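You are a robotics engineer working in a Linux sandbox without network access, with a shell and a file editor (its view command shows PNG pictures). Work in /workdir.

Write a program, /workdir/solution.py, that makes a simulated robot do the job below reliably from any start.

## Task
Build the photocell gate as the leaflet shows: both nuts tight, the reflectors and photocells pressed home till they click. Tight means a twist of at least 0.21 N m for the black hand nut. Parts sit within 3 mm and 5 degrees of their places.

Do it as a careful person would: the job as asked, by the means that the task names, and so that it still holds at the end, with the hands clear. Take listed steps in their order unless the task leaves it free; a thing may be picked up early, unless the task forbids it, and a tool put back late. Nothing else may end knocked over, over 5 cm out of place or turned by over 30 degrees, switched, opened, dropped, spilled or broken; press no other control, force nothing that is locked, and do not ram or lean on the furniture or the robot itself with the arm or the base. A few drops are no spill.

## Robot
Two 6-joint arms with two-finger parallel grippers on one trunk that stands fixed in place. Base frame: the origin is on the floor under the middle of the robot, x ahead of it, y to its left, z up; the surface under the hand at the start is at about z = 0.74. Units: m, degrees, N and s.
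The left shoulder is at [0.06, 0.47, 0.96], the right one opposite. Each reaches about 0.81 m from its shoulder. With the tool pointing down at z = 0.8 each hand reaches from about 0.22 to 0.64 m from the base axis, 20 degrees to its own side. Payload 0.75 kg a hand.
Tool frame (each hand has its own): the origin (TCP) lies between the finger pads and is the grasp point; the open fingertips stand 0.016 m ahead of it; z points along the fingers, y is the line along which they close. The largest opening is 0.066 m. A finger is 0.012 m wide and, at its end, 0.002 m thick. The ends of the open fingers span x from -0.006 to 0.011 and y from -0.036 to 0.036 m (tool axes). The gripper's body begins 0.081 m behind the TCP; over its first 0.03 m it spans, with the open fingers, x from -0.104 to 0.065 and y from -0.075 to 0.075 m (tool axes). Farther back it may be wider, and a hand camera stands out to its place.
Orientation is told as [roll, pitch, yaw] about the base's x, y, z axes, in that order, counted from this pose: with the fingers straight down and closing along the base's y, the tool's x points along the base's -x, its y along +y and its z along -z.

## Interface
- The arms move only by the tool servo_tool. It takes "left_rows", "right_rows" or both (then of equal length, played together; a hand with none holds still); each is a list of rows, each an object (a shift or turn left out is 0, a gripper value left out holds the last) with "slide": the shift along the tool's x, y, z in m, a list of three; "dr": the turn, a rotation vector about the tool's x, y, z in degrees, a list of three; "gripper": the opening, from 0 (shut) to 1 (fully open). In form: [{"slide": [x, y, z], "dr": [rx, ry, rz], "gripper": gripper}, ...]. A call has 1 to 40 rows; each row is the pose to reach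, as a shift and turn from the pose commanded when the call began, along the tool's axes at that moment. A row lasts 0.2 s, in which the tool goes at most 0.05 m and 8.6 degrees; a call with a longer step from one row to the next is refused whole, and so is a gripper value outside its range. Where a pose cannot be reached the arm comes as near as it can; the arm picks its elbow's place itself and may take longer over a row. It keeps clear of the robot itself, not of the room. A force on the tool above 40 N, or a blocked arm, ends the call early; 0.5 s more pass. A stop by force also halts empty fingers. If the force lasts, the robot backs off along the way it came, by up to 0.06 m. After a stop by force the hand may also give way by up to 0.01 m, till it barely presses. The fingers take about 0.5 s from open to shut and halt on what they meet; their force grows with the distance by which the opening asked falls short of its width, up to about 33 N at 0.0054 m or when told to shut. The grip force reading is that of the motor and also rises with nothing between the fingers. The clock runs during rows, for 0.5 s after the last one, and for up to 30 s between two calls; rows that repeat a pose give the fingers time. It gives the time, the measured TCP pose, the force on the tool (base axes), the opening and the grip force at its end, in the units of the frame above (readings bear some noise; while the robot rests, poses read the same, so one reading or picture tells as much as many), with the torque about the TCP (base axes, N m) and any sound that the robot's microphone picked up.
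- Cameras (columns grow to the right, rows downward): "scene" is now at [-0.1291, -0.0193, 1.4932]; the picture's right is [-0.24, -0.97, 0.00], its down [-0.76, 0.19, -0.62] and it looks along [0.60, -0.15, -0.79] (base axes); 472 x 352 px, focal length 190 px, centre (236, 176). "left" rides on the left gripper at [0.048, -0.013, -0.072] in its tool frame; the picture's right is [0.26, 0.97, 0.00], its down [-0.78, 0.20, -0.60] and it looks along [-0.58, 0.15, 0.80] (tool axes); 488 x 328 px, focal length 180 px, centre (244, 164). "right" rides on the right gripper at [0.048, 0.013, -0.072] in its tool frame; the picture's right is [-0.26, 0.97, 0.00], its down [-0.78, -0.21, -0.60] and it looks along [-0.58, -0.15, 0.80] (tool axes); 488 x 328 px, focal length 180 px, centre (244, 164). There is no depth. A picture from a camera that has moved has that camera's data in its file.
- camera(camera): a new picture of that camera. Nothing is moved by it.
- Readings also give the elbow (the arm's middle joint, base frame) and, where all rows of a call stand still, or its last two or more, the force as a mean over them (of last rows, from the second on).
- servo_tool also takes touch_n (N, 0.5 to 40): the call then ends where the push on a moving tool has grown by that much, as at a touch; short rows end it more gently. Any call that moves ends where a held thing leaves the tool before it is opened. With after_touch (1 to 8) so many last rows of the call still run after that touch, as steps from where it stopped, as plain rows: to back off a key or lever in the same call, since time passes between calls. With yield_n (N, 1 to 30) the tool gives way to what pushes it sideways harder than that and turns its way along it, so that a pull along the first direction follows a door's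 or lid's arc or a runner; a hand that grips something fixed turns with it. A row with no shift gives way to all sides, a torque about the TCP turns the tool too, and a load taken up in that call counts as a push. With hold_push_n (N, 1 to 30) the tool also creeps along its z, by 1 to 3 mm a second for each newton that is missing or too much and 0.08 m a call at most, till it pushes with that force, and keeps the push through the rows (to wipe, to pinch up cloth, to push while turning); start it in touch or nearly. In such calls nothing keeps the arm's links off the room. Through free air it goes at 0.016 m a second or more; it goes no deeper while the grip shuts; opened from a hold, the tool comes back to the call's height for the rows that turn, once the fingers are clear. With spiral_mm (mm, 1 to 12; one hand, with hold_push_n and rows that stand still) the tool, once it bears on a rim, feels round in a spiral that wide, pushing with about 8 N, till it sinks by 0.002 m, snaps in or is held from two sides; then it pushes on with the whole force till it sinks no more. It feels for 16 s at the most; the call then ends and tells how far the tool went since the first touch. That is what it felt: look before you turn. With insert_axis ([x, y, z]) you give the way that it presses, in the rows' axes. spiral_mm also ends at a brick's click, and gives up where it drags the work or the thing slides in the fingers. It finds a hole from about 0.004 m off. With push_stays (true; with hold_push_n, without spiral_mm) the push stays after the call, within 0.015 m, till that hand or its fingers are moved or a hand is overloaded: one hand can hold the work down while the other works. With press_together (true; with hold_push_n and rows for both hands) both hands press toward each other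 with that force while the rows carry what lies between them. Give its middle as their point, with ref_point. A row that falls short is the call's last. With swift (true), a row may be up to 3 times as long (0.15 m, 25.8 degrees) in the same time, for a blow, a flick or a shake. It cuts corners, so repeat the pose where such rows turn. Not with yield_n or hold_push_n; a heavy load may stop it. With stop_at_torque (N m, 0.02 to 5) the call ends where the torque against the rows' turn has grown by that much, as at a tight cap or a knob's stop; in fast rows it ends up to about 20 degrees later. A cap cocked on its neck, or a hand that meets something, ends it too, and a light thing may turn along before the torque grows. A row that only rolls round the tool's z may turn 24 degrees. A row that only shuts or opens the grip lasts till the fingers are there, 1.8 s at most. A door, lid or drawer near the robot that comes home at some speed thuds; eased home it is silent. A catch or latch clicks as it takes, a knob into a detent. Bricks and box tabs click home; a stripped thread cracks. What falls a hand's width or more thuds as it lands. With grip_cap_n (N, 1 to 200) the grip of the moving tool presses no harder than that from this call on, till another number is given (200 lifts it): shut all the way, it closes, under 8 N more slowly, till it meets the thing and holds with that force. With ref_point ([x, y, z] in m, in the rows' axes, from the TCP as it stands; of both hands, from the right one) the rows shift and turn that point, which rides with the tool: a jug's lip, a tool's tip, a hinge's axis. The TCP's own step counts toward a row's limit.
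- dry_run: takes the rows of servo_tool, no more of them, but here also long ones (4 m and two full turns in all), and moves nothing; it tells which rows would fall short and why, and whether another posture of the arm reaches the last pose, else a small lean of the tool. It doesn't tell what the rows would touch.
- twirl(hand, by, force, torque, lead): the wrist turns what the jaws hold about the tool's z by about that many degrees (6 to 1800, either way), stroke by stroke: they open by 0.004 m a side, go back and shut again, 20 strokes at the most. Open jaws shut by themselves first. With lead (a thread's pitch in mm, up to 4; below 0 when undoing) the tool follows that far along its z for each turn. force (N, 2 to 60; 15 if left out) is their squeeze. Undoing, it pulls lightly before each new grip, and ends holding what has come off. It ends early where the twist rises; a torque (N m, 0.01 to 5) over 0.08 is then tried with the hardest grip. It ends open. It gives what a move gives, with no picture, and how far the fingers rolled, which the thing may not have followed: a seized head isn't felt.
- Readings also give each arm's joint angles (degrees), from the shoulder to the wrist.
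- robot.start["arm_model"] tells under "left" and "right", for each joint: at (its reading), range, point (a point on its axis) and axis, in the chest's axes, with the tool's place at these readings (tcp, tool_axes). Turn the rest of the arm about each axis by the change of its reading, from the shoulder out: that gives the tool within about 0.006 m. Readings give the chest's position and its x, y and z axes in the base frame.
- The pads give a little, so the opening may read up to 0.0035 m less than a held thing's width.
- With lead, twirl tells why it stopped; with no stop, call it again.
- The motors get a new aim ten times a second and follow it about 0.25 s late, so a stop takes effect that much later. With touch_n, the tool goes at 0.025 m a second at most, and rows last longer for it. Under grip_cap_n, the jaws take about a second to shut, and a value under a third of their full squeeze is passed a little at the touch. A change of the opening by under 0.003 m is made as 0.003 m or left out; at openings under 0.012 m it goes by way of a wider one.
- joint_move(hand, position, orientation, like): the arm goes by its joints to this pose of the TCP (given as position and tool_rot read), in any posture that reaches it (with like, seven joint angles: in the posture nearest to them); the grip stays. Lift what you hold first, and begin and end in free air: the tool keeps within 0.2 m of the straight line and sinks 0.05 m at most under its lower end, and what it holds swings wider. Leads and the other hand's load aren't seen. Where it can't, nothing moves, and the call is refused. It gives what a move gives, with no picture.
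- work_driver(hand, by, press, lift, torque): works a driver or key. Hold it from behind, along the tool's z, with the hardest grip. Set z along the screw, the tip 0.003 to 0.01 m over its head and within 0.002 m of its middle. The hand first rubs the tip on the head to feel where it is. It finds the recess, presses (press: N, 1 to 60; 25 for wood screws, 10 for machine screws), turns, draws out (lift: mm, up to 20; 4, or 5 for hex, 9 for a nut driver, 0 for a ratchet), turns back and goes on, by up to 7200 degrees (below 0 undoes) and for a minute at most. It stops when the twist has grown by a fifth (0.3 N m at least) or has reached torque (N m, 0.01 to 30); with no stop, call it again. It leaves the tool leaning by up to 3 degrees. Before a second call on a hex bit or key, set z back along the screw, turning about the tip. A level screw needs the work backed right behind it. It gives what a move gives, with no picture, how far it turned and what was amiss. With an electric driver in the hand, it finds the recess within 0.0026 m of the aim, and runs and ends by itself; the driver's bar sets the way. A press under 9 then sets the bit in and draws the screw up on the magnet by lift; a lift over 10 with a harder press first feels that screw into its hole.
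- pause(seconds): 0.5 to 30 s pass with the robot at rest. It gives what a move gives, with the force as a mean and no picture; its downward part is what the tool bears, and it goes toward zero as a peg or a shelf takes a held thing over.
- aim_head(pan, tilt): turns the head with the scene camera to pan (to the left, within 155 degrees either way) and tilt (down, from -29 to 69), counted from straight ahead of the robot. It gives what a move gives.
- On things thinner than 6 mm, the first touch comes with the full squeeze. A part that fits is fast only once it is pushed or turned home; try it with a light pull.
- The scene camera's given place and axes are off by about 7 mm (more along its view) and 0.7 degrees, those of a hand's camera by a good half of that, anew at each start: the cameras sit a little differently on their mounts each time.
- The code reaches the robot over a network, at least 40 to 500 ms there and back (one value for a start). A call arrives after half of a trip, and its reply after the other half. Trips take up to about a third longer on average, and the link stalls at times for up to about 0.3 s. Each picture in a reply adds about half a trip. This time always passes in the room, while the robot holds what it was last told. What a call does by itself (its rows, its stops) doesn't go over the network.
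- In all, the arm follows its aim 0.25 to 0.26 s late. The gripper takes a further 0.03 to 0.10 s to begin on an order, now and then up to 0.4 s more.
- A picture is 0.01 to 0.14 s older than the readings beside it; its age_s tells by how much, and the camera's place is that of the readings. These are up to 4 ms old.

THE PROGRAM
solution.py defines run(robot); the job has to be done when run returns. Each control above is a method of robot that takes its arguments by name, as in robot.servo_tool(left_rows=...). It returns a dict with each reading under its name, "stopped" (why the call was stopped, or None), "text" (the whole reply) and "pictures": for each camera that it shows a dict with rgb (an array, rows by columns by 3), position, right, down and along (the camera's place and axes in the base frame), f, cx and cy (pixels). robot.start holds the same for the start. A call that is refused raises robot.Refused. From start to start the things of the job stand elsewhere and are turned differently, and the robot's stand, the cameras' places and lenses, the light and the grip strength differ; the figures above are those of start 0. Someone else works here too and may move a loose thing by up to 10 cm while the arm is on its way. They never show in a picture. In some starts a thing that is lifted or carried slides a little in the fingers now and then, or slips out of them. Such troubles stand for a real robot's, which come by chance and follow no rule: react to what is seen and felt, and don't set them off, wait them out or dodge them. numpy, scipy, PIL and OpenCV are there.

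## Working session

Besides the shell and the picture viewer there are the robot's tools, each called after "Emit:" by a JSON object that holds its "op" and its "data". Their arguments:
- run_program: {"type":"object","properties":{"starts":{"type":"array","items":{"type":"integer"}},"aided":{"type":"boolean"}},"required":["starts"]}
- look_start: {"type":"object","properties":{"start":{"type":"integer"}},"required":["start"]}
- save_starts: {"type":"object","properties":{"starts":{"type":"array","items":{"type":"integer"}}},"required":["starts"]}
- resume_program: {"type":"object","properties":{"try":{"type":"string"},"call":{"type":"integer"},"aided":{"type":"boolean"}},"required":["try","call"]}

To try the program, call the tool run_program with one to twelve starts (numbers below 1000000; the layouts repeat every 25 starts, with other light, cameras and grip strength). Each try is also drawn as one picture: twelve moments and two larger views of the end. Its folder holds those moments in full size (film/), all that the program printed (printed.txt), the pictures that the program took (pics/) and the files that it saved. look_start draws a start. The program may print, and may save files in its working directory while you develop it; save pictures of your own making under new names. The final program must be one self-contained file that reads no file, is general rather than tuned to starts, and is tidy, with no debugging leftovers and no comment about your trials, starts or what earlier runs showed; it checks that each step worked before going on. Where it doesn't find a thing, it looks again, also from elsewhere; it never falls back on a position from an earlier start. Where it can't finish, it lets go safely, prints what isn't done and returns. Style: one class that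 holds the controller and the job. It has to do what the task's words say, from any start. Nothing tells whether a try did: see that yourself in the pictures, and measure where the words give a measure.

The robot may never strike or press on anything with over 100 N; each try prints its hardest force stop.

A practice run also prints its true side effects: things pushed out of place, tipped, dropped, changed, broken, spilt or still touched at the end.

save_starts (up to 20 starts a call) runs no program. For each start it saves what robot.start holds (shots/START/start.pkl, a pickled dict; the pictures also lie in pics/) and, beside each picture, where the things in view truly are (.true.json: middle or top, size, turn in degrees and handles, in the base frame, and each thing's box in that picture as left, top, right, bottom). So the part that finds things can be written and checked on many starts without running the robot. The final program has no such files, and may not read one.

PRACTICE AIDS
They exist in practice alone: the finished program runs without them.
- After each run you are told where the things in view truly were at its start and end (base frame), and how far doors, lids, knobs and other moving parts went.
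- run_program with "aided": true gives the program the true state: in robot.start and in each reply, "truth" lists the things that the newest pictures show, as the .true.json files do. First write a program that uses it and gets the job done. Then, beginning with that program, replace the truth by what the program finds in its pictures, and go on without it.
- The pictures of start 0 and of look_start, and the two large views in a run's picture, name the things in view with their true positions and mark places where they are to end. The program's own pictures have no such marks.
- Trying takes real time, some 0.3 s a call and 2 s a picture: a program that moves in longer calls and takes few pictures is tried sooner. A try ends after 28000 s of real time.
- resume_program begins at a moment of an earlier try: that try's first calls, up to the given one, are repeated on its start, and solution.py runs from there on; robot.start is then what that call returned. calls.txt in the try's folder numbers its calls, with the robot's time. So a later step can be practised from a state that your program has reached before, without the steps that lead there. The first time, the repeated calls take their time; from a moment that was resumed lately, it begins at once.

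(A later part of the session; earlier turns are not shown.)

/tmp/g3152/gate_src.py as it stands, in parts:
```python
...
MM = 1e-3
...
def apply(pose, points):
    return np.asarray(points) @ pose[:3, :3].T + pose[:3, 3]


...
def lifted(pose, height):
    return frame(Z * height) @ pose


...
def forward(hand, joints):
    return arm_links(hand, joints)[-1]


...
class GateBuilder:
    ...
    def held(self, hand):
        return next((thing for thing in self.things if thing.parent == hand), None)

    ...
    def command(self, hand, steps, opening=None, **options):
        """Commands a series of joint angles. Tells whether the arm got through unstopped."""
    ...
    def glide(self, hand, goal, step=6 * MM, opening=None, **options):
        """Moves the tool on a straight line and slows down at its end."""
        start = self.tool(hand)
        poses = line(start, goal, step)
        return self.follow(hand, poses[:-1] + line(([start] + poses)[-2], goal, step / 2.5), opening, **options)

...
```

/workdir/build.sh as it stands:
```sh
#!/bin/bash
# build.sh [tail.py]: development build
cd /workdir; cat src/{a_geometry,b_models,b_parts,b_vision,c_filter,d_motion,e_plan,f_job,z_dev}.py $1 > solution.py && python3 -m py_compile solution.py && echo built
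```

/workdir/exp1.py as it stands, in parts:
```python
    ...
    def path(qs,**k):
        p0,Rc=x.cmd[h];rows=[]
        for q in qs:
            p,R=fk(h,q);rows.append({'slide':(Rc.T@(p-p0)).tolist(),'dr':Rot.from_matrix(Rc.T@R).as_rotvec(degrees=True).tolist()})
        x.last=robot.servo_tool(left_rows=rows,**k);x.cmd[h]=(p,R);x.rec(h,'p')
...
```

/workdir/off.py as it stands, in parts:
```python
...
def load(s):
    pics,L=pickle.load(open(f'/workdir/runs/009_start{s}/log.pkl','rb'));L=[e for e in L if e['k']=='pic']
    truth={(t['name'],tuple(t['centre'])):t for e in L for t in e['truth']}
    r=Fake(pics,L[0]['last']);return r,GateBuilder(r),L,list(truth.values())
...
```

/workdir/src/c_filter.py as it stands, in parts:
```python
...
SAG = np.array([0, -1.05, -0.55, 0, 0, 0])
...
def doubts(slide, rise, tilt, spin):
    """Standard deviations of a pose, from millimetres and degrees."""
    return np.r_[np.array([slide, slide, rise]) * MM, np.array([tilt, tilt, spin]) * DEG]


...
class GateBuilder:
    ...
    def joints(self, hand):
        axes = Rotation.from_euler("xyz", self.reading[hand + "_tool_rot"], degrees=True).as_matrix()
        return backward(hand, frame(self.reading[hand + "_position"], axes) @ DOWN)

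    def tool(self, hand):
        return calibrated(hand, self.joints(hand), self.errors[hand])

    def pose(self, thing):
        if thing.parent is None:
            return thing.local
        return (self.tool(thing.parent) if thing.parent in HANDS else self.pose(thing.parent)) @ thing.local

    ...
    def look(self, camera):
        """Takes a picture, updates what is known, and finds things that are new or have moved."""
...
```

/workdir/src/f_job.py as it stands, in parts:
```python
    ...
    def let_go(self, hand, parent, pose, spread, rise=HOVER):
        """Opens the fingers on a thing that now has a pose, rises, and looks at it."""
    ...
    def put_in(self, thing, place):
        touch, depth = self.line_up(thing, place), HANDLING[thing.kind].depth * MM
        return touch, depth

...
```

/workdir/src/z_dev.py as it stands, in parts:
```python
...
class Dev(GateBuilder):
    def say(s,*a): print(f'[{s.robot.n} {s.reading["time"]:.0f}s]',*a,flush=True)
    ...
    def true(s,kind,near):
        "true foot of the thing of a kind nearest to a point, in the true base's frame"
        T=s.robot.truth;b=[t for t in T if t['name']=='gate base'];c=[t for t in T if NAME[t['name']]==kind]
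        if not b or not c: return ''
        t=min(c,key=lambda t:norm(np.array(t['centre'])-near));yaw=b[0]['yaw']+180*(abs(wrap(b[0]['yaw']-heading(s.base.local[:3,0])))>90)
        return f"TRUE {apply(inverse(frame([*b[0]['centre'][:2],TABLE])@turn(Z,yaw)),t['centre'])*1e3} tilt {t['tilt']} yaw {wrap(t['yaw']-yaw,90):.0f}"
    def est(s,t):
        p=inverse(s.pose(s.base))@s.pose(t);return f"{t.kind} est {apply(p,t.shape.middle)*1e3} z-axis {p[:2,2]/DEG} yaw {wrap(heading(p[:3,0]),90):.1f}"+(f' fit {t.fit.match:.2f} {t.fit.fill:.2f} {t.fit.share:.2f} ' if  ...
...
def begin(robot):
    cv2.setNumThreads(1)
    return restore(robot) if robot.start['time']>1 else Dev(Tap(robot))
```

```bash
cd /workdir; cat src/d_motion.py src/e_plan.py
```

```text
    # ------------------------------------------------------------ moving

    def call(self, control, **arguments):
        self.reading = {**self.reading, **getattr(self.robot, control)(**arguments)}
        self.sounds += self.reading["text"].lower()

    def joints_for(self, hand, pose, rounds=3):
        """Joint readings at which the tool truly has a pose."""
        joints = backward(hand, pose)
        for _ in range(rounds):
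            joints = backward(hand, forward(hand, joints) @ inverse(calibrated(hand, joints, self.errors[hand])) @ pose)
        return joints

    def reaches(self, hand, pose, spare=1.0):
        if norm(pose[:3, 3] - pose[:3, 2] * WRIST - SHOULDER[hand]) > 0.61:
            return False
        joints = self.joints_for(hand, pose, 1)
        return bool(np.all(joints > JOINT_LOW + spare * JOINT_SPARE) and np.all(joints < JOINT_HIGH - spare * JOINT_SPARE))

    def held(self, hand):
        return next((thing for thing in self.things if thing.parent == hand), None)

    def obstacles(self, *left_out):
        return [(thing.shape, self.pose(thing), 0.008 * (thing.kind == "leaflet")) for thing in self.things
                if thing.parent not in HANDS and not any(thing is other for other in left_out)]

    @staticmethod
    def room(shape, pose, obstacles):
        return min((gap(shape, pose, other, at) - margin for other, at, margin in obstacles), default=FAR)

    def send(self, hand, rows, **options):
        """One call of the servo. Where the robot changes the commanded pose by itself, the aim becomes a guess."""
        self.call("servo_tool", **{hand + "_rows": rows}, **options)
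        if self.reading["stopped"] or "hold_push_n" in options:
            self.lose_aim(hand)
        return not self.reading["stopped"]

    def lose_aim(self, hand):
        self.aim[hand], self.aim_known[hand] = self.joints(hand) + SAG, False

    def command(self, hand, steps, opening=None, **options):
        """Commands a series of joint angles. Tells whether the arm got through unstopped."""
        rows = []
        for before, after in zip([self.aim[hand]] + steps, steps):
            change = untwist(inverse(forward(hand, before)) @ forward(hand, after))
            count = int(max(norm(change[:3]) / 0.03, norm(change[3:]) / 0.13)) + 1
            rows += [before + (after - before) * (k + 1) / count for k in range(count)]
        grip = {} if opening is None else {"gripper": min(opening / WIDEST, 1)}
        for first in range(0, len(rows), 40):
            start, self.aim[hand] = inverse(forward(hand, self.aim[hand])), rows[:first + 40][-1]
            changes = [untwist(start @ forward(hand, joints)) for joints in rows[first:first + 40]]
            if not self.send(hand, [dict(slide=change[:3].tolist(), dr=np.degrees(change[3:]).tolist(), **grip)
                                    for change in changes], **options):
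                return False
        return True

    def follow(self, hand, poses, opening=None, **options):
        """Moves the tool through true poses, with each joint's command ahead by its friction."""
        steps, before = [], self.joints(hand)
        lead = np.clip(self.aim[hand] - before - SAG, -FRICTION, FRICTION)
        for pose in poses:
            joints = self.joints_for(hand, pose, 2)
            lead = np.clip(lead + 4 * (joints - before), -FRICTION, FRICTION)
            steps.append(np.clip(joints + SAG + lead, JOINT_LOW, JOINT_HIGH))
            before = joints
        return self.command(hand, steps, opening, **options)

    def glide(self, hand, goal, step=6 * MM, opening=None, **options):
        """Moves the tool on a straight line and slows down at its end."""
        start = self.tool(hand)
        poses = line(start, goal, step)
        return self.follow(hand, poses[:-1] + line(([start] + poses)[-2], goal, step / 2.5), opening, **options)

    def settle(self, hand, goal, point, tolerance):
        """Brings a point of the tool to where it is in the goal pose. The last bit is left to the light wrist joints."""
        for attempt in range(7):
            joints, miss = self.joints(hand), apply(goal, point) - apply(self.tool(hand), point)
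            askew = norm(untwist(inverse(goal) @ self.tool(hand))[3:]) / DEG
            if norm(miss * [1, 1, 0.35]) < tolerance and askew < 1.2:
                return True
            change = self.joints_for(hand, goal) - joints
            if norm(miss[:2]) < 2.5 * MM and abs(miss[2]) < 2.8 * tolerance and askew < 1.2:
                here = apply(forward(hand, joints), point)
                lever = np.transpose([apply(forward(hand, joints + step), point) - here for step in np.eye(6)[3:5]])
                change = np.r_[0, 0, 0, np.linalg.lstsq(lever[:2], miss[:2], rcond=None)[0], 0]
            moving, lead = np.abs(change) > LEAST_STEP, self.aim[hand] - joints - SAG
            lead = np.sign(change) * np.maximum(lead * np.sign(change), FRICTION)
            target = np.where(moving, joints + change + SAG + lead, self.aim[hand])
            if not self.command(hand, list(np.linspace(self.aim[hand], target, 4)[1:]) + [target]):
                break
        return False

    def grip(self, hand, opening):
        """Sets the opening (millimetres; 0 grips) and tells what it has become."""
        self.command(hand, [self.aim[hand]] * 3, opening)
        return self.opening(hand) / MM

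    def find_aim(self, hand):
        """In free air: makes the commanded pose a known one again."""
        if not self.aim_known[hand]:
            joints = np.clip(self.joints(hand) + SAG, JOINT_LOW + 1, JOINT_HIGH - 1)
            pose = forward(hand, joints) @ DOWN
            self.call("joint_move", hand=hand, position=pose[:3, 3].tolist(),
                      orientation=Rotation.from_matrix(pose[:3, :3]).as_euler("xyz", degrees=True).tolist())
            self.aim[hand], self.aim_known[hand] = joints, True

    def raised(self, hand, pose, height):
        """A pose lifted to a height, and drawn toward the shoulder as far as the arm's reach asks for."""
        pose = lifted(pose, max(height - pose[2, 3], 0))
        for _ in range(12):
            if self.reaches(hand, pose, 0.5):
                break
            pose = frame(unit((SHOULDER[hand] - pose[:3, 3] + pose[:3, 2] * WRIST) * [1, 1, 0]) * 0.01) @ pose
        return pose

    def route(self, hand, goal):
        """The lowest way to a pose on which the hand and its load keep clear of everything."""
        start, load, obstacles = self.tool(hand), self.held(hand), self.obstacles()
        shapes = [(gripper(hand, round(self.opening(hand) / MM) if load else WIDEST), np.eye(4))]
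        shapes += [(load.shape, load.local)] if load else []

        def free(pose):
            return min(min(self.room(shape, pose @ local, obstacles), over_table(shape, pose @ local)) for shape, local in shapes)

        ends, best = [(pose, free(pose) - 2 * MM) for pose in (start, goal)], (-np.inf, None)
        for height in np.r_[0, max(start[2, 3], goal[2, 3]) + np.arange(0, 0.26, 0.025)]:
            first, last = self.raised(hand, start, height), self.raised(hand, goal, height)
            a, b = self.joints_for(hand, first), self.joints_for(hand, last)
            count = int(max(norm(first[:3, 3] - last[:3, 3]) / 0.022, np.abs(a - b).max() / 7)) + 2
            middle = [calibrated(hand, joints, self.errors[hand]) for joints in np.linspace(a, b, count)]
            poses, spare = line(start, first, 0.015) + middle + [last] + line(last, goal, 0.012), np.inf
            for pose in poses:
                wanted = min([0.018] + [least + 0.15 * norm((pose - end)[:2, 3]) for end, least in ends])
                spare = min(spare, free(pose) - wanted)
                if spare < best[0]:
                    break
            if spare > best[0]:
                best = (spare, poses)
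            if spare >= 0:
                break
        return best[1]

    def travel(self, hand, goal, opening=None):
        """Takes a hand through free air to a pose, with the other arm out of its way."""
        other = HANDS[hand == "left"]
        if goal is not PARK[hand] and norm(self.tool(other)[:3, 3] - PARK[other][:3, 3]) > 0.1:
            self.travel(other, PARK[other], WIDEST)
        for _ in range(3):
            self.find_aim(hand)
            if self.follow(hand, self.route(hand, goal), opening):
                break
            self.check_load(hand)
            self.glide(hand, self.raised(hand, self.tool(hand), self.tool(hand)[2, 3] + 0.04))
        self.check_load(hand)

    def check_load(self, hand):
        """Raises Setback if the fingers have lost what they held."""
        load = self.held(hand)
        if load and self.opening(hand) / MM < 0.5 * HANDLING[load.kind].width:
            self.forget(load)
            raise Setback(f"the {load.kind} slipped out of the fingers")

    # ------------------------------------------------------------ planning

    @staticmethod
    def awkward(hand, tool):
        """A cost for a tool pose: leaning, a turned wrist and a stretched arm are worse."""
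        joints = backward(hand, tool)
        return (angle(tool[:3, 2], -Z) / 25 + (joints[5] / 90) ** 2 + (joints[3] / 40) ** 2 + ramp(-joints[2], -55, -30)
                + 1.5 * ramp(joints[1], 64, 70)
                + 2 * (norm(tool[:2, 2]) > 0.1) * max(0, tool[2, 0]))

    def workable(self, hand, kind, tool, obstacles, rise=0.0):
        """The room around a hand that comes down to a tool pose and opens there; below zero if it cannot."""
        shape, above = gripper(hand, HANDLING[kind].width + PLAY), lifted(tool, rise + HOVER)
        if over_table(shape, tool) < 1.5 * MM or not (self.reaches(hand, tool) and self.reaches(hand, above, 0.5)):
            return -1
        return min(self.room(shape, pose, obstacles) for pose in [tool] + line(tool, above, 0.03)) - 2.5 * MM

    def picks(self, hand, thing, pose, grasps, obstacles):
        """The grasps that can be taken on a thing at a pose, with their costs, the best first."""
        tools = pose @ grasps.poses
        wrists = tools[:, :3, 3] - tools[:, :3, 2] * WRIST - SHOULDER[hand]
        likely = np.flatnonzero((tools[:, 2, 2] < -0.45) & (np.abs(tools[:, 2, 1]) < grasps.roll) & (norm(wrists) < 0.61))
        queue = [(grasps.costs[k] + self.awkward(hand, tools[k]), False, k) for k in likely]
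        heapify(queue)
        while queue:
            cost, checked, k = heappop(queue)
            if checked:
                yield cost, grasps.poses[k]
                continue
            room = self.workable(hand, thing.kind, tools[k], obstacles, 0.02 * (thing.parent is not None))
            if room > -4 * MM:
                heappush(queue, (cost + 3 * ramp(-room, -0.012, 0) - 2 * min(room, 0) / MM, True, k))

    def entries(self, kind, place):
        """The poses, all alike, at which a part begins to go on at its place."""
        base = self.pose(self.base)
        if kind in ("reflector", "post"):
            mouth = apply(base, np.array([place, 0, HANDLING[kind].seat + HANDLING[kind].depth]) * MM)
        elif kind == "photocell":
            mouth = apply(self.pose(self.fitted["bar", 0]), np.array([place, 0, 15]) * MM)
        elif kind == "bar":
            tips = [apply(self.pose(self.fitted["post", x]), Z * 143 * MM) for x in POST_PLACES]
            mouth, base = np.mean(tips, 0), turn(Z, heading(tips[1] - tips[0]) - heading(base[:3, 0])) @ base
        else:
            mouth = apply(self.pose(self.fitted["post", place]), Z * (113 if kind == "block" else 143) * MM)
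        return [frame(mouth, base[:3, :3]) @ turn(Z, spin) for spin in range(90 * (kind == "block"), 360, HANDLING[kind].period)]

    def best_entry(self, kind, place, grasp):
        """The cost and the number of the best of those poses for a grasp, if the hand has room at any."""
        obstacles = self.obstacles(*[self.fitted["post", place]] if kind == "block" else [])
        depth, options = HANDLING[kind].depth * MM, []
        tools = [lifted(entry, -depth) @ grasp for entry in self.entries(kind, place)]
        for cost, k in sorted((self.awkward("left", tool), k) for k, tool in enumerate(tools)):
            if options and cost > min(options)[0]:
                break
            room = self.workable("left", kind, tools[k], obstacles, depth + 0.03 * (kind == "block")) + 2 * MM
            if room > 0:
                options.append((cost + 2 * ramp(-room, -0.008, 0), k))
        return min(options, default=None)

    def fitting_grasp(self, thing, pose, place):
        """The cost of the best grasp with which the left hand takes a part from a pose to its place, and the grasp."""
        if pose[2, 2] < 0.9:
            return None
        for cost, grasp in islice(self.picks("left", thing, pose, grasp_set(thing.kind, "fit"), self.obstacles(thing)), 12):
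            if place is None or self.best_entry(thing.kind, place, grasp):
                return cost, grasp
        return None

    def free_spots(self, thing, obstacles):
        """Places on the table for a thing with their costs, the best first: roomy, and near the left arm."""
        spots = grid(np.arange(0.2, 0.7, 0.02), np.arange(-0.4, 0.6, 0.02))
        points = np.vstack([apply(pose, shape.probes) for shape, pose, _ in obstacles])
        needs = 0.7 * np.clip(points[:, 2] - TABLE - 0.05, 0, 0.09)
        size = norm(thing.shape.half[:2]) if thing.kind != "bar" else 0.03
        room = np.min([cKDTree(points[needs >= need, :2]).query(spots)[0] - need
                       for need in (0, 0.02, 0.04, 0.06) if np.any(needs >= need)], 0) - size
        reach = norm(spots - SHOULDER["left"][:2])
        costs = (3 * ramp(-room, -0.05, 0) + 15 * np.maximum(reach - 0.53, 0) + 3 * (reach > 0.56)
                 + 2 * norm(spots - self.middle(thing)[:2]) + 2 * ramp(self.off_table(spots), -0.1, -0.03))
        good = np.flatnonzero((room > 5 * MM) & (self.off_table(spots) < -0.025 - size) & (reach > 0.27))
        return np.c_[costs, spots][good[np.argsort(costs[good])]]

    def put_down_pose(self, hand, thing, grasp, spots, obstacles, rests):
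        """The cost of the best pose in which a hand can set a thing down with a grasp, and that pose."""
        best = (np.inf, None)
        for rest_cost, rest in rests:
            rest = on_table(thing.kind, frame(-(rest[:3, :3] @ thing.shape.middle)) @ rest)
            tool = rest @ grasp
            if abs(tool[2, 1]) > 0.3 or over_table(gripper(hand, HANDLING[thing.kind].width + PLAY), tool) < 1.5 * MM:
                continue
            for cost, *spot in spots[norm(spots[:, 1:] - SHOULDER[hand][:2]) < 0.59 + WRIST * norm(tool[:2, 2])][:40]:
                if rest_cost + cost + angle(tool[:3, 2], -Z) / 25 > best[0]:
                    break
                for swing in (0, 30, -30, 60, -60):
                    yaw = heading(spot - SHOULDER[hand][:2]) + swing - heading(np.cross(tool[:3, 1], Z))
                    pose = frame((*spot, 0)) @ turn(Z, yaw) @ rest
                    total = rest_cost + cost + self.awkward(hand, pose @ grasp)
                    if (total < best[0] and self.workable(hand, thing.kind, pose @ grasp, obstacles) > 4 * MM
                            and self.room(thing.shape, pose, obstacles) > 0.012):
                        best = (total, pose)
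        return best

    @staticmethod
    def rests(thing, grasp):
        """Resting attitudes that a grasp allows, each with a cost that grows as it is farther from upright."""
        sideways = turn(grasp[:3, 1] * [1, 1, 0] / norm(grasp[:2, 1]), 90)
        return [(0, UPRIGHT), (20, sideways), (20, inverse(sideways)), (40, ON_SIDE @ ON_SIDE)]

    def plan_move(self, thing, keep_out=()):
        """The hand, the grasp and the new pose that best bring a thing upright within the left arm's reach."""
        obstacles, best = self.obstacles(thing), (np.inf, None)
        spots = self.free_spots(thing, obstacles + list(keep_out))
        for hand in HANDS:
            tried, least = [], np.min(spots[norm(spots[:, 1:] - SHOULDER[hand][:2]) < 0.66, 0], initial=50)
            for cost, grasp in self.picks(hand, thing, self.pose(thing), grasp_set(thing.kind, "move"), obstacles):
                if cost + least > best[0] or len(tried) > 30:
                    break
                attitude = np.r_[grasp[2, :3], grasp[2, 3] * 20]
                if not any(norm(attitude - other) < 0.01 for other in tried):
                    tried.append(attitude)
                    more, pose = self.put_down_pose(hand, thing, grasp, spots, obstacles, self.rests(thing, grasp))
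                    if cost + more < best[0]:
                        best = (cost + more, (hand, grasp, pose))
        return best[1]

    def base_trouble(self, pose):
        """How hard it is to build on the base at a pose: out of the left arm's reach, or where its hand needs room."""
        stations = apply(pose, np.array([[x, 0, 0] for x in POST_PLACES + PEG_PLACES]) * MM)[:, :2]
        reach, shoulder = norm(stations - SHOULDER["left"][:2]), SHOULDER["left"][:2]
        needed = [(HANDOVER, 0.17)] + [(self.middle(post)[:2], 0.145) for post in self.all_of("post") if post.seat is None]
        needed += [(shoulder + 0.58 * unit(bar.local[:2, 3] - shoulder), 0.17) for bar in self.all_of("bar")
                   if norm(bar.local[:2, 3] - shoulder) > 0.58]
        return (60 * max(reach.max() - 0.5, 0) + 60 * max(0.26 - reach.min(), 0)
                + sum(80 * max(distance - norm(stations - place).min(), 0) for place, distance in needed))

    @staticmethod
    def bar_trouble(pose):
        """How far the left hand has to lean to grip the middle of the bar at a pose."""
        leans = np.arange(-60, 61, 5)
        wrists = apply(pose, np.c_[np.sin(leans * DEG), 0 * leans, np.cos(leans * DEG)] * (WRIST + 0.02)) - SHOULDER["left"]
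        return np.min(np.abs(leans) / 12 + 150 * np.maximum(norm(wrists) - 0.575, 0))

    def plan_tow(self, thing, trouble):
        """The cheapest straight pull at one end of a long thing: hand, grasp, poses on the way and parts in the way."""
        start, loose = self.pose(thing), [other for other in self.things if other is not thing and self.is_loose(other)]
        fixed, now, options = self.obstacles(thing, *loose), trouble(start), []
        for end in POST_PLACES:
            for pull in grid(np.arange(0.24, 0.6, 0.02), np.arange(-0.1, 0.58, 0.02)) - apply(start, X * end * MM)[:2]:
                if norm(pull) > 0.02 and pull @ start[:2, 0] * np.sign(end) > -0.5 * norm(pull):
                    cost = trouble(towed(start, end * MM, pull, [1])[0])
                    if cost < now - 0.7:
                        options.append((cost + 4 * norm(pull), end, tuple(pull)))
        best = (np.inf, None)
        for cost, end, pull in sorted(options):
            if cost > best[0]:
                break
            poses = towed(start, end * MM, np.array(pull), np.linspace(0, 1, int(norm(np.array(pull)) / 0.025) + 2))
            least = min(self.room(thing.shape, start, fixed) - 2 * MM, 0.012)
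            if (self.off_table(apply(poses[-1], thing.shape.hull)).max() > -0.015
                    or any(self.room(thing.shape, pose, fixed) < least for pose in poses[::-1])):
                continue
            in_way = [other for other in loose if min(gap(thing.shape, pose, other.shape, other.local) for pose in poses)
                      < min(gap(thing.shape, start, other.shape, other.local) - 2 * MM, 0.022)]
            cost += 0.7 * len(in_way)
            obstacles = self.obstacles(thing, *in_way)
            for hand in HANDS if cost < best[0] else ():
                for more, grasp in islice(self.picks(hand, thing, start, grasp_set(thing.kind, end), obstacles), 6):
                    if cost + 0.3 * more < best[0] and all(
                            self.workable(hand, thing.kind, pose @ grasp, obstacles) > 0 for pose in poses[::-2]):
                        best = (cost + 0.3 * more, (hand, grasp, poses, in_way))
        return best[1]

    @staticmethod
    def is_loose(thing):
        return thing.parent is None and thing.kind not in FIXED + ("base",)
```

```bash
cd /workdir; cat src/f_job.py src/z_dev.py
```

```text
    # ------------------------------------------------------------ handling parts

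    def peek(self, hand, point, distance=0.3, swing=0):
        """Looks at a point on the table with a hand's camera, if it can."""
        point = np.r_[point[:2], TABLE]
        for lean in range(0, 60, 5):
            tool = turn(Z, heading(point - SHOULDER[hand]) + swing) @ turn(Y, -lean) @ DOWN
            tool = frame(point - apply(tool, CAMERA[hand][:3, 3] + distance * unit(Z - X / 3))) @ tool
            if tool[2, 3] > 0.915 and self.reaches(hand, tool) and self.room(gripper(hand, WIDEST), tool, self.obstacles()) > 0.02:
                self.travel(hand, tool, WIDEST)
                return self.look(hand)
        return None

    def confirm(self, hand, thing, planned):
        """Looks at a thing that is about to be gripped. Raises Setback if it is not as planned."""
        self.look(hand)
        seen = self.knows(thing) and thing.fit and self.fits(thing.fit)
        change = untwist(inverse(planned) @ self.pose(thing))
        if not seen or norm(change[:3]) > 0.012 or norm(change[3:]) > 10 * DEG:
            raise Setback(f"the {thing.kind} is not where it was")

    def take_hold(self, hand, thing, grasp):
        """Comes down on a thing and closes the fingers on it."""
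        width, planned = HANDLING[thing.kind].width, self.pose(thing)
        self.travel(hand, lifted(planned @ grasp, HOVER), WIDEST)
        self.confirm(hand, thing, planned)
        self.glide(hand, lifted(self.pose(thing) @ grasp, 0.018), opening=width + PLAY)
        self.confirm(hand, thing, planned)
        self.glide(hand, self.pose(thing) @ grasp)
        self.settle(hand, self.pose(thing) @ grasp, PAD, 1.2 * MM)
        local = inverse(self.tool(hand)) @ self.pose(thing)
        if not -5 < self.grip(hand, 0) - width < 4:
            self.grip(hand, width + PLAY)
            self.glide(hand, lifted(self.tool(hand), HOVER))
            raise Setback(f"the fingers did not close well on the {thing.kind}")
        # The pads centre the thing and square it up; along them it stays as it was.
        error = untwist(frame(-PAD) @ local @ grasp @ frame(PAD)) * [1, 0, 1, 0, 1, 0]
        local = frame(PAD) @ twist(error) @ frame(-PAD) @ inverse(grasp)
        self.attach(thing, hand, local, np.r_[np.array([1, 0.4, 1]) * MM, np.array([0.5, 1, 0.5]) * DEG])

    def inspect_load(self, hand):
        """Sees how the held thing sits in the fingers now. Raises Setback if it is gone."""
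        thing = self.held(hand)
        self.check_load(hand)
        for slide, swing in ((0.4, 0.7), (4, 12)):
            self.loosen(thing, np.r_[np.array([slide, 0.1, slide]) * MM, np.array([0.1, swing, 0.1]) * DEG])
            self.look(hand)
            if thing.fit and self.fits(thing.fit):
                return

    def pick(self, hand, thing, grasp):
        rise = 0.03 if thing.parent is None else 0.045
        self.take_hold(hand, thing, grasp)
        self.glide(hand, lifted(self.tool(hand), rise))
        self.inspect_load(hand)

    def let_go(self, hand, parent, pose, spread, rise=HOVER):
        """Opens the fingers on a thing that now has a pose, rises, and looks at it."""
        thing = self.held(hand)
        self.grip(hand, HANDLING[thing.kind].width + PLAY)
        self.attach(thing, parent, pose if parent is None else inverse(self.pose(parent)) @ pose, spread)
        self.glide(hand, lifted(self.tool(hand), rise), 10 * MM)
        self.grip(hand, WIDEST)
        self.look(hand)

    def put_down(self, hand, pose):
        thing = self.held(hand)
        self.travel(hand, lifted(pose @ inverse(thing.local), 0.018))
        self.inspect_load(hand)
        self.glide(hand, lifted(pose @ inverse(thing.local), -1.5 * MM), 4 * MM)
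        self.check_load(hand)
        self.let_go(hand, None, self.rested(thing.kind, self.pose(thing)), doubts(2, 0.3, 0.1, 3))

    def move(self, thing, keep_out=()):
        """Takes a loose thing to a better place. Tells whether there was a way to."""
        plan = self.plan_move(thing, keep_out)
        if plan:
            hand, grasp, pose = plan
            self.pick(hand, thing, grasp)
            self.put_down(hand, pose)
        return bool(plan)

    def tow(self, thing, trouble):
        """Slides a long thing to where it gives less trouble, or first moves a part that is in its way."""
        plan = self.plan_tow(thing, trouble)
        if not plan:
            return False
        hand, grasp, poses, in_way = plan
        if in_way:
            return any(self.move(other, [(thing.shape, pose, 0.02) for pose in poses]) for other in in_way)
        self.take_hold(hand, thing, grasp)
        lag = np.zeros(3)
        for pose in poses[1:] + [poses[-1]] * 2:
            goal = pose @ grasp
            self.follow(hand, line(frame(lag) @ self.tool(hand), frame(lag) @ goal, 0.01))
            lag = lag + 0.8 * (goal - self.tool(hand))[:3, 3] * [1, 1, 0]
            lag *= min(1, 0.055 / norm(lag))
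            self.check_load(hand)
        self.follow(hand, line(frame(0.5 * lag) @ self.tool(hand), self.tool(hand), 0.01))
        self.let_go(hand, None, self.rested(thing.kind, self.pose(thing)), doubts(4, 0.3, 0.1, 4))
        return True

    # ------------------------------------------------------------ fitting parts

    def fetch(self, kind, place):
        """Gets a part of a kind into the left hand, gripped so that it can be fitted at a place."""
        for _ in range(8):
            parts = sorted((thing for thing in self.all_of(kind) if thing.seat is None),
                           key=lambda thing: (thing.trust < 2, norm(self.middle(thing)[:2] - HANDOVER)))
            for thing in parts:
                found = self.fitting_grasp(thing, self.pose(thing), place)
                if found:
                    self.pick("left", thing, found[1])
                    return thing
            if not any(self.tow(thing, self.bar_trouble) if kind == "bar" and self.bar_trouble(thing.local) > 2.5
                       else self.move(thing) for thing in parts):
                break
        raise Setback(f"no {kind} can be got hold of")

    def line_up(self, thing, place):
        """Brings the held part to just above where it goes on. Gives the tool's pose at first touch."""
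        kind, found = thing.kind, self.best_entry(thing.kind, place, inverse(thing.local))
        if not found:
            raise Setback(f"there is no room to fit the {kind}")

        def touch():
            return self.entries(kind, place)[found[1]] @ inverse(thing.local)

        self.travel("left", lifted(touch(), 0.045 if kind == "block" else 0.018))
        self.inspect_load("left")
        if kind == "block":
            self.settle("left", lifted(touch(), 0.04), thing.local[:3, 3], 1.5 * MM)
        self.glide("left", lifted(touch(), 4 * MM), 4 * MM)
        for _ in range(3):
            before = inverse(self.tool("left")) @ touch()
            self.inspect_load("left")
            change = norm((inverse(self.tool("left")) @ touch() - before)[:3, 3])
            self.settle("left", lifted(touch(), 3.5 * MM), thing.local[:3, 3], 0.45 * MM)
            if change < 0.7 * MM:
                break
        return touch()

    def put_in(self, thing, place):
        touch, depth = self.line_up(thing, place), HANDLING[thing.kind].depth * MM
        return touch, depth

    def survey(self):
        for hand in HANDS:
            self.travel(hand, PARK[hand], WIDEST)
        self.call("aim_head", pan=0, tilt=50)
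        self.look("scene")
        self.base = self.all_of("base")[0]
        for hand, side in (("right", -1), ("left", 1)):
            self.peek(hand, self.middle(self.base))
            for x, y in ((0.32, 0.05), (0.58, 0.05), (0.66, 0.3), (0.36, 0.3)):
                self.peek(hand, np.array([x, y * side]))

    def attempt(self, step, *arguments):
        for _ in range(8):
            try:
                if step(*arguments):
                    return
            except Setback as setback:
                print("Setback:", setback)

    def place_base(self):
        return self.base_trouble(self.base.local) < 1.5 or not self.tow(self.base, self.base_trouble)


# ---------------------------------------------------------------- development harness
import os,pickle,time,traceback
np.set_printoptions(linewidth=220,suppress=True,precision=1)
NAME={'gate base':'base','gate post':'post','guide block':'block','cross bar':'bar','black hand nut':'nut','barrel photocell':'photocell','reflector':'reflector','leaflet':'leaflet'}
class Tap:
    def __init__(s,robot): s.r=robot;s.start=robot.start;s.n=0;s.log=open('replies.pkl','wb');s.truth=[];pickle.dump(('start',{},robot.start),s.log)
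    def __getattr__(s,name):
        def f(**k):
            s.n+=1;r=getattr(s.r,name)(**k);pickle.dump((name,k,r),s.log);s.log.flush()
            if name=='camera': s.truth=r.get('truth',[]);s.rgb=r['pictures'][k['camera']]['rgb']
            else:
                x=[l for l in r['text'].split('\n') if not l.startswith(('time','left_','right_','chest','head pan','left joints','right joints','truth'))]
                if x: print(f'  [{s.n}] {name}:',' | '.join(x)[:400],flush=True)
            return r
        return f
def draw(g,view,rgb,scale=2):
    m=cv2.resize(rgb[...,::-1],None,fx=scale,fy=scale,interpolation=cv2.INTER_CUBIC);L=[]
    for t,pose,e in g.outlines(view,g.things):
        col=(255,255,0) if t.fit and g.fits(t.fit) else (255,0,255)
        for u in e.pixels: cv2.circle(m,tuple(int(round(((a+.5)*scale-.5)*16)) for a in u),8,col,-1,cv2.LINE_AA,4)
        L.append((e.pixels.mean(0)*scale,t))
    flip=view.camera!='scene'
    if flip: m=m[::-1,::-1].copy()
    for u,t in L:
        if flip: u=np.array(m.shape[1::-1])-u
        if t.fit: cv2.putText(m,f'{t.kind[:3]} {t.fit.match*100:.0f} {t.fit.fill*100:.0f}',(int(u[0])+8,int(u[1])+25),0,.4,(0,255,255),1,cv2.LINE_AA)
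    cv2.putText(m,f'{g.robot.n} {view.camera}',(5,20),0,.6,(0,255,255),2)
    return m
def P(p): return '(%.0f,%.0f,%.0f y%.0f t%.0f)'%(*p[:3,3]*1e3,heading(p[:3,0]),angle(p[:3,2],Z))
class Dev(GateBuilder):
    def say(s,*a): print(f'[{s.robot.n} {s.reading["time"]:.0f}s]',*a,flush=True)
    def look(s,camera):
        v=super().look(camera);os.makedirs('seen',exist_ok=True);cv2.imwrite(f'seen/{s.robot.n:04d}.jpg',draw(s,v,s.robot.rgb));return v
    def true(s,kind,near):
        "true foot of the thing of a kind nearest to a point, in the true base's frame"
        T=s.robot.truth;b=[t for t in T if t['name']=='gate base'];c=[t for t in T if NAME[t['name']]==kind]
        if not b or not c: return ''
        t=min(c,key=lambda t:norm(np.array(t['centre'])-near));yaw=b[0]['yaw']+180*(abs(wrap(b[0]['yaw']-heading(s.base.local[:3,0])))>90)
        return f"TRUE {apply(inverse(frame([*b[0]['centre'][:2],TABLE])@turn(Z,yaw)),t['centre'])*1e3} tilt {t['tilt']} yaw {wrap(t['yaw']-yaw,90):.0f}"
    def est(s,t):
        p=inverse(s.pose(s.base))@s.pose(t);return f"{t.kind} est {apply(p,t.shape.middle)*1e3} z-axis {p[:2,2]/DEG} yaw {wrap(heading(p[:3,0]),90):.1f}"+(f' fit {t.fit.match:.2f} {t.fit.fill:.2f} {t.fit.share:.2f} ' if t.fit else ' unseen ')+s.true(t.kind,s.middle(t))
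    def pick(s,hand,thing,grasp):
        s.say('pick',hand,thing.kind,P(s.pose(thing)),'lean %.0f'%angle((s.pose(thing)@grasp)[:3,2],-Z));super().pick(hand,thing,grasp)
        s.say('  holds %.1f'%(s.opening(hand)*1e3),'in hand off',untwist(frame(-PAD)@thing.local@grasp@frame(PAD))/np.repeat([MM,DEG],3),thing.fit and '%.2f %.2f'%(thing.fit.match,thing.fit.fill))
    def put_down(s,hand,pose):
        t=s.held(hand);super().put_down(hand,pose);s.say('  put at',P(pose),'now',P(s.pose(t)),t.fit and '%.2f %.2f'%(t.fit.match,t.fit.fill))
    def plan_tow(s,thing,trouble):
        p=super().plan_tow(thing,trouble);s.say('tow',thing.kind,P(thing.local),'%.1f'%trouble(thing.local),p and (p[0],P(p[2][-1]),[t.kind for t in p[3]]));return p
    def settle(s,hand,goal,point,tol):
        n=s.robot.n;m0=apply(goal,point)-apply(s.tool(hand),point);r=super().settle(hand,goal,point,tol)
        if tol<1e-3 or not r: s.say('    settle',r,s.robot.n-n,m0*1e3,'->',(apply(goal,point)-apply(s.tool(hand),point))*1e3)
        return r
    def checkpoint(s,name):
        d={k:v for k,v in s.__dict__.items() if k!='robot'};pickle.dump((s.robot.n,d),open(f'ck_{name}.pkl','wb'));s.say('checkpoint',name)
def restore(robot):
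    import glob
    for f in sorted(glob.glob('/workdir/runs/*/ck_*.pkl'))[::-1]:
        n,d=pickle.load(open(f,'rb'))
        if abs(d['reading']['time']-robot.start['time'])<.3 and norm(np.subtract(d['reading']['left_position'],robot.start['left_position']))<1e-3:
            g=Dev.__new__(Dev);g.__dict__=d;g.robot=Tap(robot);g.robot.n=n;print('restored',f)
            for t in g.things: t.shape=MODELS['empty stand' if t.kind=='stand' else t.kind]
            return g
def begin(robot):
    cv2.setNumThreads(1)
    return restore(robot) if robot.start['time']>1 else Dev(Tap(robot))
```

```bash
cd /workdir; ls pics start0 start0/pics runs | head -120; cat runs/012_start11/printed.txt | tail -50
```

```text
pics:

runs:
002_start1
004_start9
005_start9
006_start15
007_start13
007_start14
007_start9
008_start9
009_start1
009_start10
009_start11
009_start12
009_start17
009_start19
009_start21
009_start23
009_start24
009_start3
009_start5
009_start8
010_start9
011_start9
012_start11
012_start20

start0:
pics

start0/pics:
000_left.json
000_left.png
000_right.json
000_right.png
000_scene.json
000_scene.png
[27 64s] tow base (478,52,741 y92 t0) 20.7 ('left', '(401,454,741 y101 t0)', ['block'])
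[27 64s] pick left block (490,246,740 y59 t0) lean 5
[35 79s]   holds 27.0 in hand off [-1.4  0.3  0.9 -1.3 -1.8  0.1] 0.88 1.00
[43 101s]   put at (540,460,740 y179 t0) now (541,461,740 y180 t0) 0.97 1.00
[43 101s] tow base (478,52,741 y92 t0) 20.7 ('left', '(401,454,741 y101 t0)', [])
[73 149s] base (398,448,740 y98 t0)
[74 152s] checkpoint base
[74 152s] pick left reflector (390,62,740 y0 t0) lean 0
[84 171s]   holds 28.9 in hand off [-0.9 -0.1 -1.9 -0.1 -2.  -0. ] 1.00 0.99
[85 173s] checkpoint ref-52
[90 183s]     settle True 1 [ 0.5  0.9 -1. ] -> [-0.1 -0.3 -0.5]
[91 183s] reflector est [-51.8  -0.2  30.9] z-axis [-0.4 -0.4] yaw 29.9 fit 0.98 0.99 0.72 TRUE [-50.5   0.   32. ] tilt 2 yaw -23
[92 186s] sunk 5.7 [-0.3, -1.2, 3.9]
[93 186s] reflector est [-52.7  -0.3  21.3] z-axis [ 0.  -0.2] yaw 30.0 fit 0.98 0.99 0.70 TRUE [-51.5   0.2  23. ] tilt 2 yaw -23
  [94] servo_tool: the left tool went since the first touch: [0.0007, 0.0, -0.0002]
[94 204s] sunk 6.7 [-15.7, 3.6, 10.8]
[95 204s] reflector est [-53.3  -1.   20.7] z-axis [-0.7 -2.4] yaw 29.9 fit 0.98 0.99 0.70 TRUE [-51.6  -0.8  22. ] tilt 3 yaw -23
[99 210s] reflector est [-51.9  -0.1  20.7] z-axis [-0.4 -1.2] yaw 29.9 fit 1.00 1.00 1.00 TRUE [-51.5   0.2  22. ] tilt 0 yaw -24
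[99 210s] pick right reflector (340,-183,740 y0 t0) lean 0
[109 232s]   holds 28.9 in hand off [ 0.7 -0.1  1.   0.1 -1.2 -0. ] 0.94 0.99
[116 246s]   put at (320,20,740 y17 t0) now (320,22,740 y17 t0) 0.89 0.99
[116 246s] pick left reflector (320,22,740 y17 t0) lean 0
[129 276s]     settle False 7 [-0.3 -1.2  1.8] -> [ 0.3 -0.9  2.7]
[132 280s]   holds 28.1 in hand off [-1.1  0.  -2.8 -0.2 -1.9 -0. ] 0.98 0.99
[133 282s] checkpoint ref0
Traceback (most recent call last):
  File "solution.py", line 1432, in run
    touch,depth=g.put_in(t,place);g.look('left');g.say(g.est(t))
                ~~~~~~~~^^^^^^^^^
  File "solution.py", line 1335, in put_in
    touch, depth = self.line_up(thing, place), HANDLING[thing.kind].depth * MM
                   ~~~~~~~~~~~~^^^^^^^^^^^^^^
  File "solution.py", line 1315, in line_up
    raise Setback(f"there is no room to fit the {kind}")
<run_path>.Setback: there is no room to fit the reflector
```

```bash
cd /workdir; python3 -c "
import json
d=json.load(open('shots/0/pics/000_scene.true.json')) if __import__('os').path.exists('shots/0/pics/000_scene.true.json') else None
print(json.dumps(d)[:5000])"; ls shots/0 shots/0/pics
```

```text
{"time_s": 0.0, "things": [{"name": "gate base", "centre": [0.47, 0.025, 0.759], "size": [0.27, 0.08, 0.038], "yaw": -90.0, "tilt": 0, "foot_top_z": [0.74, 0.778], "box": [167, 164, 224, 188]}, {"name": "gate post", "centre": [0.56, 0.296, 0.816], "size": [0.015, 0.015, 0.143], "yaw": -90.0, "tilt": 0, "foot_top_z": [0.745, 0.888], "box": [125, 151, 139, 172]}, {"name": "guide block", "centre": [0.344, 0.085, 0.755], "size": [0.028, 0.08, 0.03], "yaw": 110.0, "tilt": 0, "foot_top_z": [0.74, 0.77], "box": [179, 191, 191, 208]}, {"name": "gate post", "centre": [0.56, 0.244, 0.816], "size": [0.015, 0.015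, 0.143], "yaw": -90.0, "tilt": 0, "foot_top_z": [0.745, 0.888]}, {"name": "guide block", "centre": [0.338, 0.197, 0.755], "size": [0.028, 0.08, 0.03], "yaw": 171.0, "tilt": 0, "foot_top_z": [0.74, 0.77], "box": [148, 201, 169, 211]}, {"name": "cross bar", "centre": [0.61, 0.054, 0.747], "size": [0.252, 0.032, 0.015], "yaw": 77.0, "tilt": 0, "foot_top_z": [0.74, 0.755], "box": [162, 153, 211, 160]}, {"name": "black hand nut", "centre": [0.634, -0.267, 0.748], "size": [0.03, 0.03, 0.017], "yaw": -156.0, "tilt": 0, "foot_top_z": [0.74, 0.757]}, {"name": "black hand nut", "centre": [0.455, -0.165, 0.748], "size": [0.03, 0.03, 0.017], "yaw": -64.0, "tilt": 0, "foot_top_z": [0.74, 0.757], "box": [231, 168, 237, 174]}, {"name": "barrel photocell", "centre": [0.253, -0.245, 0.783], "size": [0.025, 0.025, 0.085], "yaw": 68.0, "tilt": 0, "foot_top_z": [0.74, 0.825], "box": [260, 192, 266, 205]}, {"name": "reflector", "centre": [0.305, -0.222, 0.747], "size": [0.03, 0.03, 0.014], "yaw": -148.0, "tilt": 0, "foot_top_z": [0.74, 0.754], "box": [250, 190, 257, 197]}, {"name": "barrel photocell", "centre": [0.509, -0.33, 0.783], "size": [0.025, 0.025, 0.085], "yaw": 133.0, "tilt": 0, "foot_top_z": [0.74, 0.825], "box": [260, 146, 265, 160]}, {"name": "reflector", "centre": [0.312, -0.319, 0.747], "size": [0.03, 0.03, 0.014], "yaw": -96.0, "tilt": 0, "foot_top_z": [0.74, 0.754], "box": [270, 185, 277, 192]}, {"name": "barrel photocell", "centre": [0.562, -0.318, 0.783], "size": [0.025, 0.025, 0.085], "yaw": -153.0, "tilt": 0, "foot_top_z": [0.74, 0.825], "box": [255, 140, 260, 153]}, {"name": "reflector", "centre": [0.341, -0.006, 0.747], "size": [0.03, 0.03, 0.014], "yaw": -111.0, "tilt": 0, "foot_top_z": [0.74, 0.754], "box": [202, 193, 209, 200]}]}
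shots/0:
pics
start.pkl

shots/0/pics:
000_left.json
000_left.png
000_left.true.json
000_right.json
000_right.png
000_right.true.json
000_scene.json
000_scene.png
000_scene.true.json
```

View /workdir/start0/pics/000_scene.png

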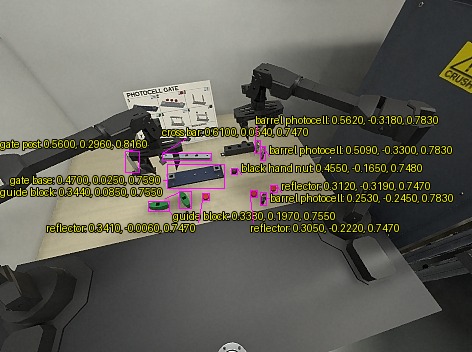

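```bash
cd /workdir; ls runs/012_start11 runs/012_start11/seen runs/012_start11/pics | head -150; ls /tmp/*.png /tmp/*.jpg 2>/dev/null | head -80; cat mont.py
```

```text
runs/012_start11:
calls.txt
ck_base.pkl
ck_ref-52.pkl
ck_ref0.pkl
film
film.png
pics
printed.txt
replies.pkl
seen
solution.py

runs/012_start11/pics:
000_left.json
000_left.png
000_right.json
000_right.png
000_scene.json
000_scene.png
008_scene.json
008_scene.png
011_right.json
011_right.png
013_right.json
013_right.png
016_right.json
016_right.png
018_right.json
018_right.png
021_right.json
021_right.png
026_left.json
026_left.png
028_left.json
028_left.png
031_left.json
031_left.png
033_left.json
033_left.png
036_left.json
036_left.png
039_left.json
039_left.png
041_left.json
041_left.png
046_left.json
046_left.png
050_left.json
050_left.png
057_left.json
057_left.png
060_left.json
060_left.png
062_left.json
062_left.png
093_left.json
093_left.png
097_left.json
097_left.png
099_left.json
099_left.png
106_left.json
106_left.png
110_left.json
110_left.png
112_left.json
112_left.png
114_left.json
114_left.png
116_left.json
116_left.png
119_left.json
119_left.png
123_left.json
123_left.png
128_right.json
128_right.png
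130_right.json
130_right.png
135_right.json
135_right.png
137_right.json
137_right.png
143_right.json
143_right.png
147_left.json
147_left.png
149_left.json
149_left.png
161_left.json
161_left.png

runs/012_start11/seen:
0006.jpg
0008.jpg
0010.jpg
0012.jpg
0014.jpg
0016.jpg
0019.jpg
0021.jpg
0023.jpg
0025.jpg
0027.jpg
0029.jpg
0031.jpg
0035.jpg
0038.jpg
0043.jpg
0045.jpg
0047.jpg
0073.jpg
0076.jpg
0078.jpg
0084.jpg
0087.jpg
0089.jpg
0091.jpg
0093.jpg
0095.jpg
0099.jpg
0103.jpg
0105.jpg
0109.jpg
0111.jpg
0116.jpg
0119.jpg
0121.jpg
0132.jpg
/tmp/m.png
/tmp/m2.png
/tmp/m3.png
import sys,cv2,numpy as np
def mont(files,out,cols=2,scale=1.5,rot=True):
    ims=[]
    for f in files:
        im=cv2.imread(f) if isinstance(f,str) else f
        if rot and isinstance(f,str) and 'scene' not in f and 'film' not in f: im=im[::-1,::-1].copy()
        im=cv2.resize(im,None,fx=scale,fy=scale,interpolation=cv2.INTER_CUBIC)
        if isinstance(f,str): cv2.putText(im,f.split('/')[-1][:-4],(3,14),0,0.5,(0,255,255),1)
        ims.append(im)
    H=max(i.shape[0] for i in ims);W=max(i.shape[1] for i in ims)
    rows=(len(ims)+cols-1)//cols
    M=np.zeros((rows*H,cols*W,3),np.uint8)
    for k,i in enumerate(ims): M[k//cols*H:k//cols*H+i.shape[0],k%cols*W:k%cols*W+i.shape[1]]=i
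    cv2.imwrite(out,M)
if __name__=='__main__':
    mont(sys.argv[4:],sys.argv[1],int(sys.argv[2]),float(sys.argv[3]))
```

```bash
cd /workdir; cat > t2.py <<'EOF'
def jac(hand,q,point=np.zeros(3)):
    p0=forward(hand,q)
    cols=[]
    for k in range(6):
        p=forward(hand,q+np.eye(6)[k]*1e-3)
        cols.append(np.r_[(apply(p,point)-apply(p0,point)),Rotation.from_matrix(p[:3,:3]@p0[:3,:3].T).as_rotvec()]/np.radians(1e-3))
    return np.array(cols).T
def run(robot):
    g=begin(robot)
    t=g.held('left');place=-52
    touch,depth=g.put_in(t,place);g.look('left');g.say(g.est(t))
    sunk=lambda:(touch[2,3]-g.tool('left')[2,3])*1e3
    def rep():
        q=g.joints('left');J=jac('left',q);W=np.r_[g.reading['left_ft_force'],g.reading['left_torque']]
        with np.printoptions(precision=2): g.say('sunk %.1f'%sunk(),'W',W,'dq',g.aim['left']-q-SAG,'tau',-J.T@W)
    rep()
    g.glide('left',lifted(touch,-6*MM),2*MM);rep();g.look('left');g.say(g.est(t))
    print(g.reading['text'])
    q0=g.joints('left');K=np.array([80,80,80,12,12,12.])
    J=jac('left',q0,t.local[:3,3])
    for F in (5,10,15,20,25,30,35,40):
        a=q0+SAG+np.degrees(J[:3].T@(-Z*F)/K)
        ok=g.command('left',list(np.linspace(g.aim['left'],a,3)[1:])+[a]*2);g.say(F,ok);rep();g.look('left');g.say(g.est(t))
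        if not ok: break
    g.command('left',list(np.linspace(g.aim['left'],q0+SAG,4)[1:]));rep()
    g.let_go('left',g.base,g.pose(t),doubts(1,1,1,1));g.say(g.est(t));t.seat=place
EOF
./build.sh t2.py; sed -n 80,90p runs/012_start11/calls.txt
```

```text
built
80 165.5 s servo_tool
81 167.1 s servo_tool
82 168.7 s servo_tool
83 170.8 s servo_tool
84 171.1 s camera
85 172.8 s pause
86 178.5 s servo_tool
87 178.8 s camera
88 181.2 s servo_tool
89 181.5 s camera
90 183.4 s servo_tool
```

Emit:
{"op": "resume_program", "data": {"try": "012_start11", "call": 85, "aided": true}}

```text
start 11: the program ran to its end; ended at 208 s after 24 calls; force stops 1, the hardest at 40 N; side effects: none; picture: runs/013_start11/film.png
truly, at the start (base frame, m): gate base middle [0.475, 0.045, 0.759], turned -88.0 degrees; gate post middle [0.56, 0.296, 0.816], turned -90.0 degrees; guide block middle [0.487, 0.239, 0.755], turned 149.0 degrees; gate post middle [0.56, 0.244, 0.816], turned -90.0 degrees; guide block middle [0.344, 0.157, 0.755], turned 114.0 degrees; cross bar middle [0.591, 0.072, 0.747], turned -98.0 degrees; black hand nut middle [0.376, -0.057, 0.748], turned -166.0 degrees; black hand nut middle [0.492, -0.205, 0.748], turned -122.0 degrees; barrel photocell middle [0.611, -0.14, 0.785], turned 149.0 degrees; reflector middle [0.534, -0.322, 0.747], turned 129.0 degrees; barrel photocell middle [0.421, -0.251, 0.783], turned -168.0 degrees; reflector middle [0.336, -0.19, 0.747], turned -48.0 degrees; barrel photocell middle [0.552, -0.173, 0.783], turned 76.0 degrees; reflector middle [0.387, 0.054, 0.747], turned -50.0 degrees
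truly, at the end (base frame, m): gate base middle [0.395, 0.44, 0.759], turned -82.0 degrees; gate post middle [0.56, 0.296, 0.816], turned -90.0 degrees; guide block middle [0.539, 0.452, 0.755], turned -91.0 degrees; gate post middle [0.56, 0.244, 0.816], turned -90.0 degrees; guide block middle [0.344, 0.157, 0.755], turned 114.0 degrees; cross bar middle [0.591, 0.072, 0.747], turned -98.0 degrees; black hand nut middle [0.376, -0.057, 0.748], turned -166.0 degrees; black hand nut middle [0.492, -0.205, 0.748], turned -122.0 degrees; barrel photocell middle [0.611, -0.14, 0.785], turned 149.0 degrees; reflector middle [0.534, -0.322, 0.747], turned 129.0 degrees; barrel photocell middle [0.421, -0.251, 0.783], turned -168.0 degrees; reflector middle [0.336, -0.19, 0.747], turned -48.0 degrees; barrel photocell middle [0.552, -0.173, 0.783], turned 76.0 degrees; reflector middle [0.402, 0.389, 0.761], turned -15.0 degrees
p_force: 33.4
left_joint angles: [15.0, 23.0, 0.0, 120.3, -3.6, 36.0, 10.2]
left_elbow: [0.226, 0.4249, 1.2131]
right_position: [0.2958, -0.4627, 1.0377]
right_tool_rot: [-3.1, -1.7, 0.1]
right_ft_force: [-0.5, 0.4, -0.6]
right_torque: [-0.02, 0.01, 0.02]
right_gripper_width: 0.0659
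right_grasp_force: 0.2
right_joint angles: [4.5, -24.2, 0.0, 118.2, -3.2, 84.6, 4.6]
right_elbow: [-0.009, -0.4748, 1.2578]
left joints allow a turn about the tool's z of: [180.0, -160.0]
chest position: [0.0, 0.0, 0.9598]
chest axes: [[1.0, 0.0, 0.0], [0.0, 1.0, 0.0], [0.0, 0.0, 1.0]]
head pan, tilt: [-0.1, 49.9]
[97 193s] 5 True
[97 193s] sunk 5.8 W [-2.    0.2   5.5  -0.05 -0.22  0.05] dq [-0.    1.13  0.65  0.09  0.06  0.11] tau [-0.05  1.8   0.35 -0.06 -0.16 -0.06]
[98 193s] reflector est [-52.6  -0.1  21.3] z-axis [-0.2 -0.5] yaw 30.4 fit 0.98 0.99 0.70 TRUE [-51.5   0.2  22. ] tilt 2 yaw -23
  [99] servo_tool: heard: snap
[99 196s] 10 True
[99 196s] sunk 7.7 W [ 4.1  -2.1  17.2   0.15  0.04  0.08] dq [0.   2.14 1.24 0.09 0.54 0.19] tau [-0.29  6.87  5.02  0.    0.87 -0.08]
[100 196s] reflector est [-53.1  -0.5  19.8] z-axis [-0.1 -0.5] yaw 30.4 fit 1.00 0.99 0.70 TRUE [-51.5   0.2  21. ] tilt 1 yaw -23
[101 198s] 15 True
[101 198s] sunk 7.9 W [ 5.   -1.3  28.1   0.01  0.23  0.18] dq [0.05 3.35 1.84 0.05 0.68 0.06] tau [ 0.16 10.7   7.12 -0.03  0.88 -0.17]
[102 198s] reflector est [-52.9  -0.2  19.5] z-axis [-0.2 -0.4] yaw 30.7 fit 0.95 0.99 0.71 TRUE [-51.5   0.2  21. ] tilt 0 yaw -23
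  [103] servo_tool: stops so far: 1, the hardest at 40 N | stopped in row 4 (left hand): the force on the tool passed its limit at 40 N (the readings are from after the stop); the commanded pose is now the measured one
[103 200s] 20 False
[103 200s] sunk 7.6 W [-0.3   0.6   1.9   0.45 -0.22  0.15] dq [ 0. -0.  0.  0.  0.  0.] tau [ 0.33  0.68  0.24  0.23 -0.02 -0.15]
[104 200s] reflector est [-52.8  -0.1  19.4] z-axis [-0.2 -0.5] yaw 30.7 fit 0.77 0.99 0.71 TRUE [-51.5   0.2  21. ] tilt 0 yaw -23
  [105] servo_tool: stops so far: 1, the hardest at 40 N
[105 202s] sunk 7.8 W [-2.8   0.6  -3.6   0.08 -0.3   0.03] dq [ 0.02 -0.42 -0.07 -0.15  0.4  -0.17] tau [-0.   -1.55 -1.64  0.02 -0.32 -0.04]
  [106] servo_tool: stops so far: 1, the hardest at 40 N
  [107] servo_tool: stops so far: 1, the hardest at 40 N
  [108] servo_tool: stops so far: 1, the hardest at 40 N
[109 207s] reflector est [-52.1   0.1  19.9] z-axis [ 0.3 -0.3] yaw 30.7 fit 0.98 0.99 1.00 TRUE [-51.5   0.2  21. ] tilt 0 yaw -23
```

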